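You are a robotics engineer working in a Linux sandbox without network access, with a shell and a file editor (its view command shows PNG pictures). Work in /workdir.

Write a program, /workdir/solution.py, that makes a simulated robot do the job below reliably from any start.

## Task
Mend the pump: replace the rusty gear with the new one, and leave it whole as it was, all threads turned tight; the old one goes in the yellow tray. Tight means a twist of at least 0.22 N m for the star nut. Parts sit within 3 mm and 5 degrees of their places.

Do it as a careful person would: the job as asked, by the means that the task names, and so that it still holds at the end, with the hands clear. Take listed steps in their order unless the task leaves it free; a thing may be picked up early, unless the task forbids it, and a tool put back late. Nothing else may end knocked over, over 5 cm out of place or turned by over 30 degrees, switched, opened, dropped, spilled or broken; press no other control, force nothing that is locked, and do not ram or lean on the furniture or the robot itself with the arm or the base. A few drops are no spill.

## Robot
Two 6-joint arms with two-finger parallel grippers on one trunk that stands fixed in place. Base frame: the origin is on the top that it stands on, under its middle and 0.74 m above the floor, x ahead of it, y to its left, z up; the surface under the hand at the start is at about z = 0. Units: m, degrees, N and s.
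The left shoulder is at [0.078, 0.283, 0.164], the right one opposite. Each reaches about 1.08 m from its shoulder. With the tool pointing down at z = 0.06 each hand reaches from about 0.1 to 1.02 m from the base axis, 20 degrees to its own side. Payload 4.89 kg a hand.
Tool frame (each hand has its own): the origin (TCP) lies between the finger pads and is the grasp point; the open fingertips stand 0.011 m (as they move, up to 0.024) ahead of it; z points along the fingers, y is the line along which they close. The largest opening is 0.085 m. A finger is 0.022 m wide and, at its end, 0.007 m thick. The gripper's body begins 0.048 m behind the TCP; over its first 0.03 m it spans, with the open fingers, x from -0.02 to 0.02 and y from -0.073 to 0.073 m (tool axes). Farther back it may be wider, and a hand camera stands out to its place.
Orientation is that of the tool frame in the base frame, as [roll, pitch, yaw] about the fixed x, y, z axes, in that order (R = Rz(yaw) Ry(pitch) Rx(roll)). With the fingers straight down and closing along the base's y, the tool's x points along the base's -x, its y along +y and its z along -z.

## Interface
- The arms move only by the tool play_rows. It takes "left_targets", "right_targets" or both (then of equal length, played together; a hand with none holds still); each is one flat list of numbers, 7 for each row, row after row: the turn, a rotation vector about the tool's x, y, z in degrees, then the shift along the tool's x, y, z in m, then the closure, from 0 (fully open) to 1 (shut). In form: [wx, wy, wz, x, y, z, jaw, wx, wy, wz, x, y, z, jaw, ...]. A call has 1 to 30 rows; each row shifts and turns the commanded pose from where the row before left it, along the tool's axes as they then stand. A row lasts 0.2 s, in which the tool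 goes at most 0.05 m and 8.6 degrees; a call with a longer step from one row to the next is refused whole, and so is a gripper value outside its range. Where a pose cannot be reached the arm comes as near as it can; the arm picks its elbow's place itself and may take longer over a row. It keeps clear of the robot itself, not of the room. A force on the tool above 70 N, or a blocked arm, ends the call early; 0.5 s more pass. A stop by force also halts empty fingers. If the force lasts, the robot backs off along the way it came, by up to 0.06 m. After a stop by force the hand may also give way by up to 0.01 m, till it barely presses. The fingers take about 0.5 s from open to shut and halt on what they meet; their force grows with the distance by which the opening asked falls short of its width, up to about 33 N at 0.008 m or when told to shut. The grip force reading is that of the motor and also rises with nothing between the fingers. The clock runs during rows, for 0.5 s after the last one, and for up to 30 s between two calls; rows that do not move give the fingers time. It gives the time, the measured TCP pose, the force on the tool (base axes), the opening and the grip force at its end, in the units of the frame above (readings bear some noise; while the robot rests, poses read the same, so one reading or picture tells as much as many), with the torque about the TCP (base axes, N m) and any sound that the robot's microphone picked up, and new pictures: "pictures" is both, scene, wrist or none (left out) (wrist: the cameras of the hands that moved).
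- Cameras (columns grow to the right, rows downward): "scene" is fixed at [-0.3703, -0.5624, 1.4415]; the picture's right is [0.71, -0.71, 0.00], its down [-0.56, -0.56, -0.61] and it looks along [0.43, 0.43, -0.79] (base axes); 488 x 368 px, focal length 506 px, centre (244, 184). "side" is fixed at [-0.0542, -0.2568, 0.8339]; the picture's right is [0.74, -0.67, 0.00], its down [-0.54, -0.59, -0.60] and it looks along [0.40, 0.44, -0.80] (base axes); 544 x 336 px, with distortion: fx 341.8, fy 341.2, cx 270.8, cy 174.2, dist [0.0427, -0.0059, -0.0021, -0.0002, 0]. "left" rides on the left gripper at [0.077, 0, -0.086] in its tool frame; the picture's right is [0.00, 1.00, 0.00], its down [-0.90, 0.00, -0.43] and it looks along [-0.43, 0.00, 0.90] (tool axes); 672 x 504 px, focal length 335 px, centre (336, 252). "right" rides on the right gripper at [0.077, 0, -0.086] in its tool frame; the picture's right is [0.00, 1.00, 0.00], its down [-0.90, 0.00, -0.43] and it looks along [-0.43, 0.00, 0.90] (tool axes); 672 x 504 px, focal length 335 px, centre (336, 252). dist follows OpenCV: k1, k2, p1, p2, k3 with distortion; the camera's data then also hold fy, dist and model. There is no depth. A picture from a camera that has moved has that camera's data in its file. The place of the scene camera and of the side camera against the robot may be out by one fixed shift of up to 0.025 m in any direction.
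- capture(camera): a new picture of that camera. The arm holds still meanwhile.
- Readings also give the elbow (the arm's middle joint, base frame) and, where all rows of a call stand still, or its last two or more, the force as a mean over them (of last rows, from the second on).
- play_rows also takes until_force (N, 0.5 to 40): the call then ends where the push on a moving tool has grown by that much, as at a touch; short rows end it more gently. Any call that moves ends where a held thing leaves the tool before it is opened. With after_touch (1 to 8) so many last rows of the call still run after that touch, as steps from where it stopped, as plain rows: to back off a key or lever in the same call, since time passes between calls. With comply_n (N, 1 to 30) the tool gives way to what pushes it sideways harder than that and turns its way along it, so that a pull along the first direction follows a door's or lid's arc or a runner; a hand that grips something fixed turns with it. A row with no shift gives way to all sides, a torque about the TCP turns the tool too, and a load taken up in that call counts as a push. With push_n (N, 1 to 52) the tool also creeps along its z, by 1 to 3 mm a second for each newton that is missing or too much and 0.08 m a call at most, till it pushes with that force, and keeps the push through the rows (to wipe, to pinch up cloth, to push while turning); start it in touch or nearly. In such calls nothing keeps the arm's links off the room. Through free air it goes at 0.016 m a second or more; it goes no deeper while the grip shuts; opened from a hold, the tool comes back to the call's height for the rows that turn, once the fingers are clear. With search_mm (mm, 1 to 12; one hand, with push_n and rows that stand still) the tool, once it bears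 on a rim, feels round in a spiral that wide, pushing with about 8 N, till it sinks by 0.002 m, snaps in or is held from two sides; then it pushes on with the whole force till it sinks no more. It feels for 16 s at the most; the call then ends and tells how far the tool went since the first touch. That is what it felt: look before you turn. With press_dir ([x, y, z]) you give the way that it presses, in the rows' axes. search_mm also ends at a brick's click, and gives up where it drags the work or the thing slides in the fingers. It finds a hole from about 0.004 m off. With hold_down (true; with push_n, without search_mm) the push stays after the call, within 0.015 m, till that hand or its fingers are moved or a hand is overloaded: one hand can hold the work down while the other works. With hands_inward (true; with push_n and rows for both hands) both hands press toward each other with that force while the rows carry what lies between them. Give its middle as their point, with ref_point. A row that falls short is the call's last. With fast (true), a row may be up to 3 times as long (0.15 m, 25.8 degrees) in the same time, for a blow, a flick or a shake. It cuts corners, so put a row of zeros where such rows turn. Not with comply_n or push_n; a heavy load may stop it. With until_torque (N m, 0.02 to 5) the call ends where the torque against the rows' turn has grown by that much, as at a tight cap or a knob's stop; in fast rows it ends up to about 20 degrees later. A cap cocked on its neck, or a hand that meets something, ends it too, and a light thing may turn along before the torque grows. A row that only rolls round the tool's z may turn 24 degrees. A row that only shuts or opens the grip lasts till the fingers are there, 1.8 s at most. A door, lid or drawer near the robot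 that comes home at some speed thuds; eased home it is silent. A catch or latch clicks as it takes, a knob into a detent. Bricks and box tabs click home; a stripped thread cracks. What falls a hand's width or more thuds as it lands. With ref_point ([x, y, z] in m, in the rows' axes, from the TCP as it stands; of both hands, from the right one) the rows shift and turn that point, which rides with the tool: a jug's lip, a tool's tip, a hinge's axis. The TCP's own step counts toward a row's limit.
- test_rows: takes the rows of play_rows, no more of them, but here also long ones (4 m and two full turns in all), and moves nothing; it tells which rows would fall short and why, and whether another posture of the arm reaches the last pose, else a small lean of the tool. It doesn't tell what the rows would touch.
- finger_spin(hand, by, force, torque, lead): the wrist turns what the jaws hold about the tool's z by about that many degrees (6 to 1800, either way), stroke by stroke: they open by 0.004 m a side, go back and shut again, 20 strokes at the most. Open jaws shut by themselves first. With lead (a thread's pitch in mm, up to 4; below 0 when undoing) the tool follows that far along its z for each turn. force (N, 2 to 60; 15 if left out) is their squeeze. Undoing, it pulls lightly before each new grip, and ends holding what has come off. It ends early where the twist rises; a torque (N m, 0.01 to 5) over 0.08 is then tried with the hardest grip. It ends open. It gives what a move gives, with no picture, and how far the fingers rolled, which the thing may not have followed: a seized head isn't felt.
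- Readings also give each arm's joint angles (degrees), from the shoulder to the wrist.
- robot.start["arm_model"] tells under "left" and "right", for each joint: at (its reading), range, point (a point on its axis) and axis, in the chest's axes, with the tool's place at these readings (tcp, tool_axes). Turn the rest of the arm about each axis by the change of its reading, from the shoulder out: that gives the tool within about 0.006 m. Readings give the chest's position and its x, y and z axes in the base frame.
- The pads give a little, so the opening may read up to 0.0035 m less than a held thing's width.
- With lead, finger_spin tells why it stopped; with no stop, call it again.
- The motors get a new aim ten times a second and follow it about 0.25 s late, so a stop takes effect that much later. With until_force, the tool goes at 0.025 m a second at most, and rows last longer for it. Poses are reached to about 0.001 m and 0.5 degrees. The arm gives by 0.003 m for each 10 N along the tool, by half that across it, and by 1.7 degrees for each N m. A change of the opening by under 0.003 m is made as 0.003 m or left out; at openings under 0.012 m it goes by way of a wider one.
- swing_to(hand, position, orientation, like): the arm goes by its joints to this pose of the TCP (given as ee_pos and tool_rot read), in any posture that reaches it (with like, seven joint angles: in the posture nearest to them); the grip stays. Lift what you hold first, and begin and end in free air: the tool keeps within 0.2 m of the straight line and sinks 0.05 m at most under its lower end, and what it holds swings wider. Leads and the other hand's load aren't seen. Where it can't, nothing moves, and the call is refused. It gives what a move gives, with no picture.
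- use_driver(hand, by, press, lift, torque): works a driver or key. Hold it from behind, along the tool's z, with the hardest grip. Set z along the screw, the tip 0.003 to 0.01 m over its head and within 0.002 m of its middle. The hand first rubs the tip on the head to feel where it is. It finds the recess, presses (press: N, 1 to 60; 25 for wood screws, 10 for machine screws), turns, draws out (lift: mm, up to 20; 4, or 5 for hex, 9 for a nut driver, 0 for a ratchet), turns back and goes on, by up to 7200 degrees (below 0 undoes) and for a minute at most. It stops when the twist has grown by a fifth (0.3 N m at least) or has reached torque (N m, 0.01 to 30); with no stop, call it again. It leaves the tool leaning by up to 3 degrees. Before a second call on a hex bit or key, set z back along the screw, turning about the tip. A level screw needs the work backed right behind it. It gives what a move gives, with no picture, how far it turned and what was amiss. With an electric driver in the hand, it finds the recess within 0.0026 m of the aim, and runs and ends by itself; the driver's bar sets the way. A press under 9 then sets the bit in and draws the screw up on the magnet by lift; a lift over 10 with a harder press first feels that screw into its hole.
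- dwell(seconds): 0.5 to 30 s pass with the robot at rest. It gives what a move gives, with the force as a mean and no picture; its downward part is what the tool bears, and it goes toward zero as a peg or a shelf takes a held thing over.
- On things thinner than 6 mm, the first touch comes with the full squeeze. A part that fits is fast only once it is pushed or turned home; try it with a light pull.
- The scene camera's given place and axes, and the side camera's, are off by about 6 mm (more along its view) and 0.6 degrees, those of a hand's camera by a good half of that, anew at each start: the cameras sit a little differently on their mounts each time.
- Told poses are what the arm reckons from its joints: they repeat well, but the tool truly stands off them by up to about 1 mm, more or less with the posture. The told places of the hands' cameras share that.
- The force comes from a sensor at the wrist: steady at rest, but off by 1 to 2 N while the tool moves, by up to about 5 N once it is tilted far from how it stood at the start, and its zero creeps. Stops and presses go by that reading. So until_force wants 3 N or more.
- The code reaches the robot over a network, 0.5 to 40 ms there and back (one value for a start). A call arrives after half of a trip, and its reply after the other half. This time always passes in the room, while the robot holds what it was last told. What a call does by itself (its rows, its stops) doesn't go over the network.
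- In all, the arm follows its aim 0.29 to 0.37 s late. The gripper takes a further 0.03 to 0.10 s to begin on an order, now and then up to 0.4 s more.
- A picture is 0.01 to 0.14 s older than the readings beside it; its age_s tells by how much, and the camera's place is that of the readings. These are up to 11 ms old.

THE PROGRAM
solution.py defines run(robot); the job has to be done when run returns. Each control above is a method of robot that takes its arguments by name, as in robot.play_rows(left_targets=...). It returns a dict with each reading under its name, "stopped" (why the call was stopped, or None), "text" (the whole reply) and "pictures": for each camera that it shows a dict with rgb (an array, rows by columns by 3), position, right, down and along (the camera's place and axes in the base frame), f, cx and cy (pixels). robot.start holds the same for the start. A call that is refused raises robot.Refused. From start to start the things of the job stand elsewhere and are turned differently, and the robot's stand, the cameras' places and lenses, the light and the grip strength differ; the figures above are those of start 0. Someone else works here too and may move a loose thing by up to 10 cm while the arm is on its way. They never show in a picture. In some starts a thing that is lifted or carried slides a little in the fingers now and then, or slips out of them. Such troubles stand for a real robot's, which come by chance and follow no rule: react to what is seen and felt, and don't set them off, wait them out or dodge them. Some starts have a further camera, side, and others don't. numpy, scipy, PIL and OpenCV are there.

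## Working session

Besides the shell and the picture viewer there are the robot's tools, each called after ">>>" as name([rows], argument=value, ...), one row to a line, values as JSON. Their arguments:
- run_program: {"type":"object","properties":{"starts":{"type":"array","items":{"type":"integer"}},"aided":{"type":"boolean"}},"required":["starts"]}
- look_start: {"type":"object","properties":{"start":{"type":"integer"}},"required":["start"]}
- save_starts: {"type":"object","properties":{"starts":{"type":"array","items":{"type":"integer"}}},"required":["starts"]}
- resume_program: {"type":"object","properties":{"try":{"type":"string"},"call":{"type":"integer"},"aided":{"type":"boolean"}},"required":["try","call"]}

Start 0 reads:
clock: 0.0
left_ee_pos: [0.4494, 0.3363, 0.364]
left_tool_rot: [179.9, 0.1, 179.9]
left_wrist_force: [0.0, 0.0, 0.0]
left_moment: [0.0, 0.0, 0.0]
left_gripper_width: 0.0853
left_grasp_force: 0.0
left_joint angles: [-7.5, -15.8, 0.0, 101.0, 85.3, 90.1, -7.6]
left_elbow: [-0.0541, 0.3982, 0.5729]
right_ee_pos: [0.5587, -0.0508, 0.3133]
right_tool_rot: [180.0, 0.0, 180.0]
right_wrist_force: [0.0, 0.0, 0.0]
right_moment: [0.0, 0.0, 0.0]
right_gripper_width: 0.0853
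right_grasp_force: 0.1
right_joint angles: [24.0, 15.6, 0.0, 77.0, 92.6, 90.0, 24.0]
right_elbow: [0.1619, -0.367, 0.5729]
chest position: [0.0, 0.0, 0.164]
chest axes: [[1.0, 0.0, 0.0], [0.0, 1.0, 0.0], [0.0, 0.0, 1.0]]
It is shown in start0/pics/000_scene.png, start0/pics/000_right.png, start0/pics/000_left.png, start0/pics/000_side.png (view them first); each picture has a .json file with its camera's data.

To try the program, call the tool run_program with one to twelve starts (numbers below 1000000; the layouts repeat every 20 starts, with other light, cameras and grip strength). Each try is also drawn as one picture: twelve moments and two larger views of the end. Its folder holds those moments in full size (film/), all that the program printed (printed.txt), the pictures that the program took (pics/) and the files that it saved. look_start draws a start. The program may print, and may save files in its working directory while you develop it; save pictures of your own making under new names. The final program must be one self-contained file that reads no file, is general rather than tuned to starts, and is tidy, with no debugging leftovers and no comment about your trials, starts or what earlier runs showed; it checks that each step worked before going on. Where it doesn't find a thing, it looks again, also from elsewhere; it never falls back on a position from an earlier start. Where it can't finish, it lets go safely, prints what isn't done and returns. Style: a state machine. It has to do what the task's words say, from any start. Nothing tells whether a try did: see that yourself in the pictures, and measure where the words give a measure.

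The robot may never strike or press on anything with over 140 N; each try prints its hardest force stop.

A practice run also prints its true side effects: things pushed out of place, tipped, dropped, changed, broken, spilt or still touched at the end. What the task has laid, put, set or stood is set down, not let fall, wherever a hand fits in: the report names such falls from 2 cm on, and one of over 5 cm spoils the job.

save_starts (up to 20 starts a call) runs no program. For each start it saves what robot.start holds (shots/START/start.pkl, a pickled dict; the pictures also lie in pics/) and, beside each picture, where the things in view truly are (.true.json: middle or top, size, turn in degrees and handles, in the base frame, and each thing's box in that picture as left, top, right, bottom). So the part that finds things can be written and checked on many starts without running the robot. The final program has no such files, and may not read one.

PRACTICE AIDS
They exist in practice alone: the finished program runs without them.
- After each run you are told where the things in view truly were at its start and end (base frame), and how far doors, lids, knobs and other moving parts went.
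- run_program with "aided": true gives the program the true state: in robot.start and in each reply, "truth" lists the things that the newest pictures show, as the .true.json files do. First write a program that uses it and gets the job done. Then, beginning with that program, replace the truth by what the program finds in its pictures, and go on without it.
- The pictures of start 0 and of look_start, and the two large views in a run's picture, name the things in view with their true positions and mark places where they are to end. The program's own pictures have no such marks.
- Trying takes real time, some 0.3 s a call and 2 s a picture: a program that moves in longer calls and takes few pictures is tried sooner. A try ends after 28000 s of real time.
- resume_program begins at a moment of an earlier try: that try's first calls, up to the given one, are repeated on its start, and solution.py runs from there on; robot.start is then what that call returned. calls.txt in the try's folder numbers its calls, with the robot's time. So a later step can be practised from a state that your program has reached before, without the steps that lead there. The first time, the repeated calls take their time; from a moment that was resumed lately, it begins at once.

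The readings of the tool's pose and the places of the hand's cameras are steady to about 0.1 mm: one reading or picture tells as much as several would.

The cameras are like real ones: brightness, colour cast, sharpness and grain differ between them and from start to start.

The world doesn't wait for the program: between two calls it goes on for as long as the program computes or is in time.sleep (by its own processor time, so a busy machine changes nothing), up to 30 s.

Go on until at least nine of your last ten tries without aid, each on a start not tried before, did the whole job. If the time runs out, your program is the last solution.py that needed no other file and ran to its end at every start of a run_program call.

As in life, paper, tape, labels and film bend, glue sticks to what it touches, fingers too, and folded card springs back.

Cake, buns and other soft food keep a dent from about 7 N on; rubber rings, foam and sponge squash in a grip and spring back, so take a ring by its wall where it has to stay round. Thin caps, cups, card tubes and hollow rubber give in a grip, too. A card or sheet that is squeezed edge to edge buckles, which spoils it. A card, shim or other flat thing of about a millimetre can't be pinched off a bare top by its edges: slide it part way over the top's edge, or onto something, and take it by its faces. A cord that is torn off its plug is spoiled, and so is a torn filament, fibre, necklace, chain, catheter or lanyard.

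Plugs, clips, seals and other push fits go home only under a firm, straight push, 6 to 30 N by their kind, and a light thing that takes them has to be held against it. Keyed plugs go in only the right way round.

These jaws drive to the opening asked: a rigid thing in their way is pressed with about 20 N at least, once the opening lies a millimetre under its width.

```bash
cd /workdir; ls -laR . | head -60; cat start0/pics/*.json; nproc; free -g; python3 -c "import cv2, scipy, numpy; print(cv2.__version__, scipy.__version__, numpy.__version__)"
```

```text
.:
total 16
drwxr-xr-x  4 agent agent 4096 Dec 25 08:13 .
drwxr-xr-x 22 root  root  4096 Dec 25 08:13 ..
drwxr-xr-x  2 agent agent 4096 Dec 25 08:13 pics
drwxr-xr-x  3 agent agent 4096 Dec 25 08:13 start0

./pics:
total 8
drwxr-xr-x 2 agent agent 4096 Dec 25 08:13 .
drwxr-xr-x 4 agent agent 4096 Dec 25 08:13 ..

./start0:
total 12
drwxr-xr-x 3 agent agent 4096 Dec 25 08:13 .
drwxr-xr-x 4 agent agent 4096 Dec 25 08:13 ..
drwxr-xr-x 2 agent agent 4096 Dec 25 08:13 pics

./start0/pics:
total 1332
drwxr-xr-x 2 agent agent   4096 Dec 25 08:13 .
drwxr-xr-x 3 agent agent   4096 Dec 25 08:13 ..
-rw-r--r-- 1 agent agent    193 Jan  1  1970 000_left.json
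-rw-r--r-- 1 agent agent 368024 Jan  1  1970 000_left.png
-rw-r--r-- 1 agent agent    197 Jan  1  1970 000_right.json
-rw-r--r-- 1 agent agent 387305 Jan  1  1970 000_right.png
-rw-r--r-- 1 agent agent    200 Jan  1  1970 000_scene.json
-rw-r--r-- 1 agent agent 280898 Jan  1  1970 000_scene.png
-rw-r--r-- 1 agent agent    280 Jan  1  1970 000_side.json
-rw-r--r-- 1 agent agent 294915 Jan  1  1970 000_side.png
{"position": [0.3735, 0.3364, 0.4495], "right": [0.0014, 1.0, 0.0017], "down": [0.9027, -0.002, 0.4303], "along": [0.4303, 0.0009, -0.9027], "f": 335.3, "cx": 336.0, "cy": 252.0, "age_s": 0.04}{"position": [0.4811, -0.0511, 0.3996], "right": [-0.0004, 1.0, -0.0001], "down": [0.9031, 0.0004, 0.4295], "along": [0.4295, 0.0002, -0.9031], "f": 335.3, "cx": 336.0, "cy": 252.0, "age_s": 0.037}{"position": [-0.3703, -0.5624, 1.4415], "right": [0.7059, -0.7083, 0.0], "down": [-0.5621, -0.5603, -0.6084], "along": [0.4309, 0.4295, -0.7937], "f": 505.5, "cx": 244.0, "cy": 184.0, "age_s": 0.087}{"position": [-0.0542, -0.2568, 0.8339], "right": [0.7386, -0.6741, 0.0], "down": [-0.5397, -0.5914, -0.5991], "along": [0.4039, 0.4425, -0.8007], "f": 341.8, "cx": 270.8, "cy": 174.2, "fy": 341.2, "dist": [0.0427, -0.0059, -0.0021, -0.0002, 0], "model": "radial", "age_s": 0.097}2
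               total        used        free      shared  buff/cache   available
Mem:               3           0           3           0           0           3
Swap:              0           0           0
4.12.0 1.16.1 2.3.5
```

View /workdir/start0/pics/000_scene.png

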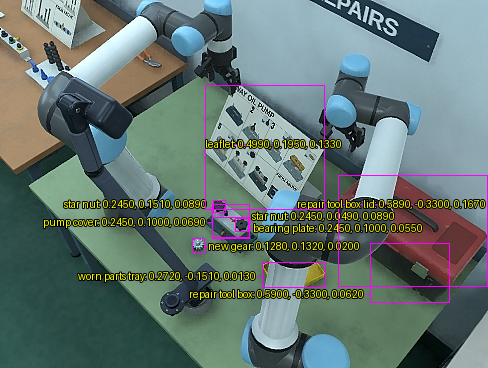

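View /workdir/start0/pics/000_right.png

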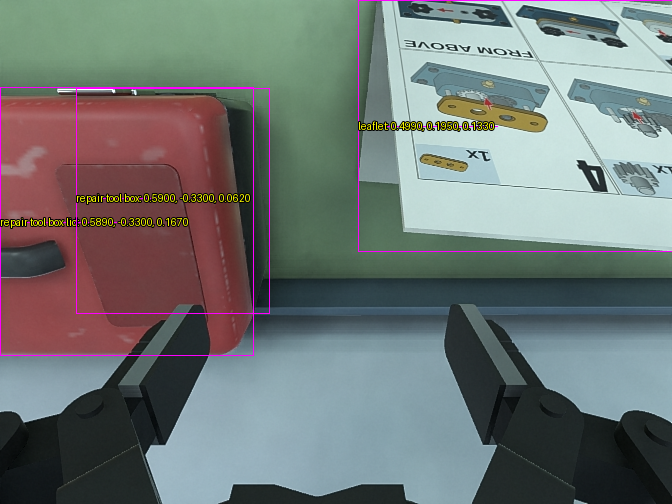

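View /workdir/start0/pics/000_left.png

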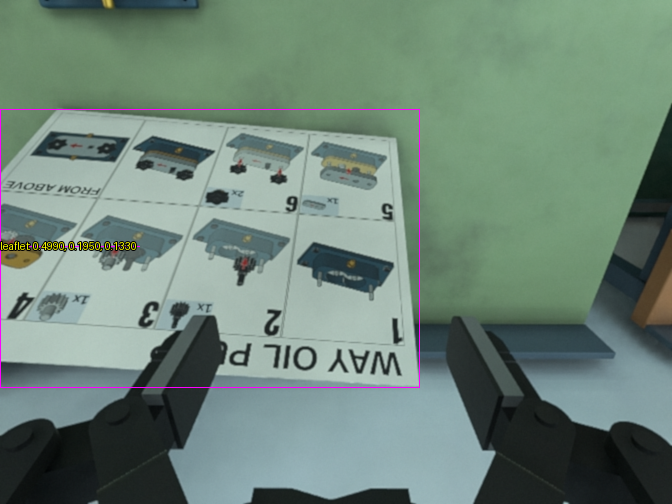

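View /workdir/start0/pics/000_side.png

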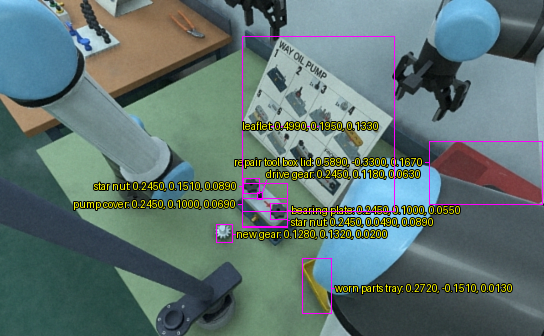

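>>> save_starts(starts=[0,1,2,3,4,5,6,7,8,9,10,11,12,13,14,15,16,17,18,19])

```text
shots/0: start.pkl, pics/000_scene.true.json, pics/000_right.true.json, pics/000_left.true.json, pics/000_side.true.json
shots/1: start.pkl, pics/000_scene.true.json, pics/000_right.true.json, pics/000_left.true.json, pics/000_side.true.json
shots/2: start.pkl, pics/000_scene.true.json, pics/000_right.true.json, pics/000_left.true.json, pics/000_side.true.json
shots/3: start.pkl, pics/000_scene.true.json, pics/000_right.true.json, pics/000_left.true.json, pics/000_side.true.json
shots/4: start.pkl, pics/000_scene.true.json, pics/000_right.true.json, pics/000_left.true.json, pics/000_side.true.json
shots/5: start.pkl, pics/000_scene.true.json, pics/000_right.true.json, pics/000_left.true.json, pics/000_side.true.json
shots/6: start.pkl, pics/000_scene.true.json, pics/000_right.true.json, pics/000_left.true.json, pics/000_side.true.json
shots/7: start.pkl, pics/000_scene.true.json, pics/000_right.true.json, pics/000_left.true.json, pics/000_side.true.json
shots/8: start.pkl, pics/000_scene.true.json, pics/000_right.true.json, pics/000_left.true.json, pics/000_side.true.json
shots/9: start.pkl, pics/000_scene.true.json, pics/000_right.true.json, pics/000_left.true.json, pics/000_side.true.json
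shots/10: start.pkl, pics/000_scene.true.json, pics/000_right.true.json, pics/000_left.true.json, pics/000_side.true.json
shots/11: start.pkl, pics/000_scene.true.json, pics/000_right.true.json, pics/000_left.true.json, pics/000_side.true.json
shots/12: start.pkl, pics/000_scene.true.json, pics/000_right.true.json, pics/000_left.true.json, pics/000_side.true.json
shots/13: start.pkl, pics/000_scene.true.json, pics/000_right.true.json, pics/000_left.true.json, pics/000_side.true.json
shots/14: start.pkl, pics/000_scene.true.json, pics/000_right.true.json, pics/000_left.true.json, pics/000_side.true.json
start 15: the simulator could not run this start; take another
shots/16: start.pkl, pics/000_scene.true.json, pics/000_right.true.json, pics/000_left.true.json, pics/000_side.true.json
shots/17: start.pkl, pics/000_scene.true.json, pics/000_right.true.json, pics/000_left.true.json, pics/000_side.true.json
shots/18: start.pkl, pics/000_scene.true.json, pics/000_right.true.json, pics/000_left.true.json, pics/000_side.true.json
shots/19: start.pkl, pics/000_scene.true.json, pics/000_right.true.json, pics/000_left.true.json, pics/000_side.true.json
```

```bash
cd /workdir; ls shots/0 shots/0/pics; cat shots/0/pics/000_side.true.json; echo; python3 -c "
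import pickle
s=pickle.load(open('shots/0/start.pkl','rb'))
for k,v in s.items():
    if k=='pictures':
        for c,p in v.items(): print(c,{a:(b if a!='rgb' else b.shape) for a,b in p.items()})
    else: print(k,repr(v))
"
```

```text
shots/0:
pics
start.pkl

shots/0/pics:
000_left.json
000_left.png
000_left.true.json
000_right.json
000_right.png
000_right.true.json
000_scene.json
000_scene.png
000_scene.true.json
000_side.json
000_side.png
000_side.true.json
{"time_s": 0.0, "things": [{"name": "drive gear", "centre": [0.245, 0.118, 0.063], "size": [0.041, 0.041, 0.066], "yaw": -90.0, "tilt": 0, "foot_top_z": [0.03, 0.096], "box": [257, 192, 262, 199]}, {"name": "new gear", "centre": [0.128, 0.132, 0.02], "size": [0.041, 0.041, 0.04], "yaw": -24.0, "tilt": 0, "foot_top_z": [0.0, 0.04], "box": [216, 224, 232, 242]}, {"name": "bearing plate", "centre": [0.245, 0.1, 0.055], "size": [0.13, 0.058, 0.01], "yaw": -90.0, "tilt": 0, "foot_top_z": [0.05, 0.06], "box": [242, 198, 287, 227]}, {"name": "pump cover", "centre": [0.245, 0.1, 0.069], "size": [0.13, 0.058, 0.018], "yaw": -90.0, "tilt": 0, "foot_top_z": [0.06, 0.078], "box": [242, 183, 287, 226]}, {"name": "star nut", "centre": [0.245, 0.151, 0.089], "size": [0.041, 0.036, 0.022], "yaw": -90.0, "tilt": 0, "foot_top_z": [0.078, 0.1], "box": [243, 178, 259, 193]}, {"name": "star nut", "centre": [0.245, 0.049, 0.089], "size": [0.041, 0.036, 0.022], "yaw": -90.0, "tilt": 0, "foot_top_z": [0.078, 0.1], "box": [270, 203, 287, 219]}, {"name": "repair tool box lid", "centre": [0.589, -0.33, 0.167], "handles": [[0.483, -0.33, 0.131]], "moves": "turns", "axis": [0.0, 1.0, 0.0], "pivot": [0.696, -0.33, 0.125], "now": -0.0, "shut_open": [0.0, 105.0], "box": [429, 141, 542, 204]}, {"name": "leaflet", "centre": [0.499, 0.195, 0.133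], "size": [0.42, 0.193, 0.265], "yaw": -95.0, "tilt": 0, "foot_top_z": [0.0, 0.265], "box": [242, 36, 394, 211]}, {"name": "repair tool box", "centre": [0.59, -0.33, 0.062], "size": [0.4, 0.208, 0.123], "yaw": -90.0, "tilt": 0, "foot_top_z": [0.0, 0.123]}, {"name": "worn parts tray", "centre": [0.272, -0.151, 0.013], "size": [0.16, 0.12, 0.025], "yaw": 163.0, "tilt": 0, "foot_top_z": [0.0, 0.025], "box": [302, 258, 331, 313]}]}
stopped None
text 'clock: 0.0\nleft_ee_pos: [0.4494, 0.3363, 0.364]\nleft_tool_rot: [179.9, 0.1, 179.9]\nleft_wrist_force: [0.0, 0.0, 0.0]\nleft_moment: [0.0, 0.0, 0.0]\nleft_gripper_width: 0.0853\nleft_grasp_force: 0.0\nleft_joint angles: [-7.5, -15.8, 0.0, 101.0, 85.3, 90.1, -7.6]\nleft_elbow: [-0.0541, 0.3982, 0.5729]\nright_ee_pos: [0.5587, -0.0508, 0.3133]\nright_tool_rot: [180.0, 0.0, 180.0]\nright_wrist_force: [0.0, 0.0, 0.0]\nright_moment: [0.0, 0.0, 0.0]\nright_gripper_width: 0.0853\nright_grasp_force: 0.1\nright_joint angles: [24.0, 15.6, 0.0, 77.0, 92.6, 90.0, 24.0]\nright_elbow: [0.1619, -0.367, 0.5729]\nchest position: [0.0, 0.0, 0.164]\nchest axes: [[1.0, 0.0, 0.0], [0.0, 1.0, 0.0], [0.0, 0.0, 1.0]]'
clock 0.0
left_ee_pos [0.4494, 0.3363, 0.364]
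left_tool_rot [179.9, 0.1, 179.9]
left_wrist_force [0.0, 0.0, 0.0]
left_moment [0.0, 0.0, 0.0]
left_gripper_width 0.0853
left_grasp_force 0.0
left_joint angles [-7.5, -15.8, 0.0, 101.0, 85.3, 90.1, -7.6]
left_elbow [-0.0541, 0.3982, 0.5729]
right_ee_pos [0.5587, -0.0508, 0.3133]
right_tool_rot [180.0, 0.0, 180.0]
right_wrist_force [0.0, 0.0, 0.0]
right_moment [0.0, 0.0, 0.0]
right_gripper_width 0.0853
right_grasp_force 0.1
right_joint angles [24.0, 15.6, 0.0, 77.0, 92.6, 90.0, 24.0]
right_elbow [0.1619, -0.367, 0.5729]
chest position [0.0, 0.0, 0.164]
chest axes [[1.0, 0.0, 0.0], [0.0, 1.0, 0.0], [0.0, 0.0, 1.0]]
scene {'position': array([-0.3703, -0.5624,  1.4415]), 'right': array([ 0.7059, -0.7083,  0.    ]), 'down': array([-0.5621, -0.5603, -0.6084]), 'along': array([ 0.4309,  0.4295, -0.7937]), 'f': 505.5, 'cx': 244.0, 'cy': 184.0, 'age_s': 0.087, 'rgb': (368, 488, 3)}
right {'position': array([ 0.4811, -0.0511,  0.3996]), 'right': array([-4.e-04,  1.e+00, -1.e-04]), 'down': array([9.031e-01, 4.000e-04, 4.295e-01]), 'along': array([ 4.295e-01,  2.000e-04, -9.031e-01]), 'f': 335.3, 'cx': 336.0, 'cy': 252.0, 'age_s': 0.037, 'rgb': (504, 672, 3)}
left {'position': array([0.3735, 0.3364, 0.4495]), 'right': array([0.0014, 1.    , 0.0017]), 'down': array([ 0.9027, -0.002 ,  0.4303]), 'along': array([ 4.303e-01,  9.000e-04, -9.027e-01]), 'f': 335.3, 'cx': 336.0, 'cy': 252.0, 'age_s': 0.04, 'rgb': (504, 672, 3)}
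side {'position': array([-0.0542, -0.2568,  0.8339]), 'right': array([ 0.7386, -0.6741,  0.    ]), 'down': array([-0.5397, -0.5914, -0.5991]), 'along': array([ 0.4039,  0.4425, -0.8007]), 'f': 341.8, 'cx': 270.8, 'cy': 174.2, 'fy': 341.2, 'dist': array([ 0.0427, -0.0059, -0.0021, -0.0002,  0.    ]), 'model': 'radial', 'age_s': 0.097, 'rgb': (336, 544, 3)}
arm_model {'left': {'at': [-7.49, -15.82, 0.0, 101.02, 85.26, 90.06, -7.56], 'range': [[-170.0, 170.0], [-95.0, 112.0], [0.0, 0.0], [2.0, 164.0], [-66.0, 273.0], [-170.0, 170.0], [-175.0, 175.0]], 'point': [[0.06, 0.42, 0.0], [0.078, 0.2832, 0.0], [0.078, 0.2832, 0.0], [-0.0539, 0.398, 0.4089], [0.3333, 0.4489, 0.4417], [0.3499, 0.323, 0.4417], [0.4491, 0.3361, 0.3418]], 'axis': [[0.0, 0.0, -1.0], [-0.1303, 0.9915, 0.0], [0.0, 0.0, 0.0], [-0.1303, 0.9915, 0.0], [0.1303, -0.9915, 0.0], [0.9915, 0.1303, 0.0011], [-0.0009, -0.0012, 1.0]], 'slides': [False, False, False, False, False, False, False], 'tcp': [0.4493, 0.3363, 0.1998], 'tool_axes': [[-1.0, 0.0012, -0.0009], [0.0012, 1.0, 0.0012], [0.0009, 0.0012, -1.0]]}, 'right': {'at': [24.04, 15.6, 0.0, 77.01, 92.6, 90.0, 24.01], 'range': [[-170.0, 170.0], [-95.0, 112.0], [0.0, 0.0], [2.0, 164.0], [-66.0, 273.0], [-170.0, 170.0], [-175.0, 175.0]], 'point': [[0.06, -0.42, 0.0], [0.0038, -0.294, 0.0], [0.0038, -0.294, 0.0], [0.1616, -0.367, 0.4094], [0.5192, -0.2075, 0.3915], [0.4674, -0.0915, 0.3915], [0.5587, -0.0508, 0.2915]], 'axis': [[0.0, 0.0, 1.0], [-0.4074, 0.9133, 0.0], [0.0, 0.0, 0.0], [-0.4074, 0.9133, 0.0], [0.4074, -0.9133, 0.0], [-0.9133, -0.4074, 0.0002], [-0.0002, -0.0002, -1.0]], 'slides': [False, False, False, False, False, False, False], 'tcp': [0.5587, -0.0508, 0.1494], 'tool_axes': [[-1.0, -0.0005, 0.0002], [-0.0005, 1.0, -0.0002], [-0.0002, -0.0002, -1.0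]]}}
```

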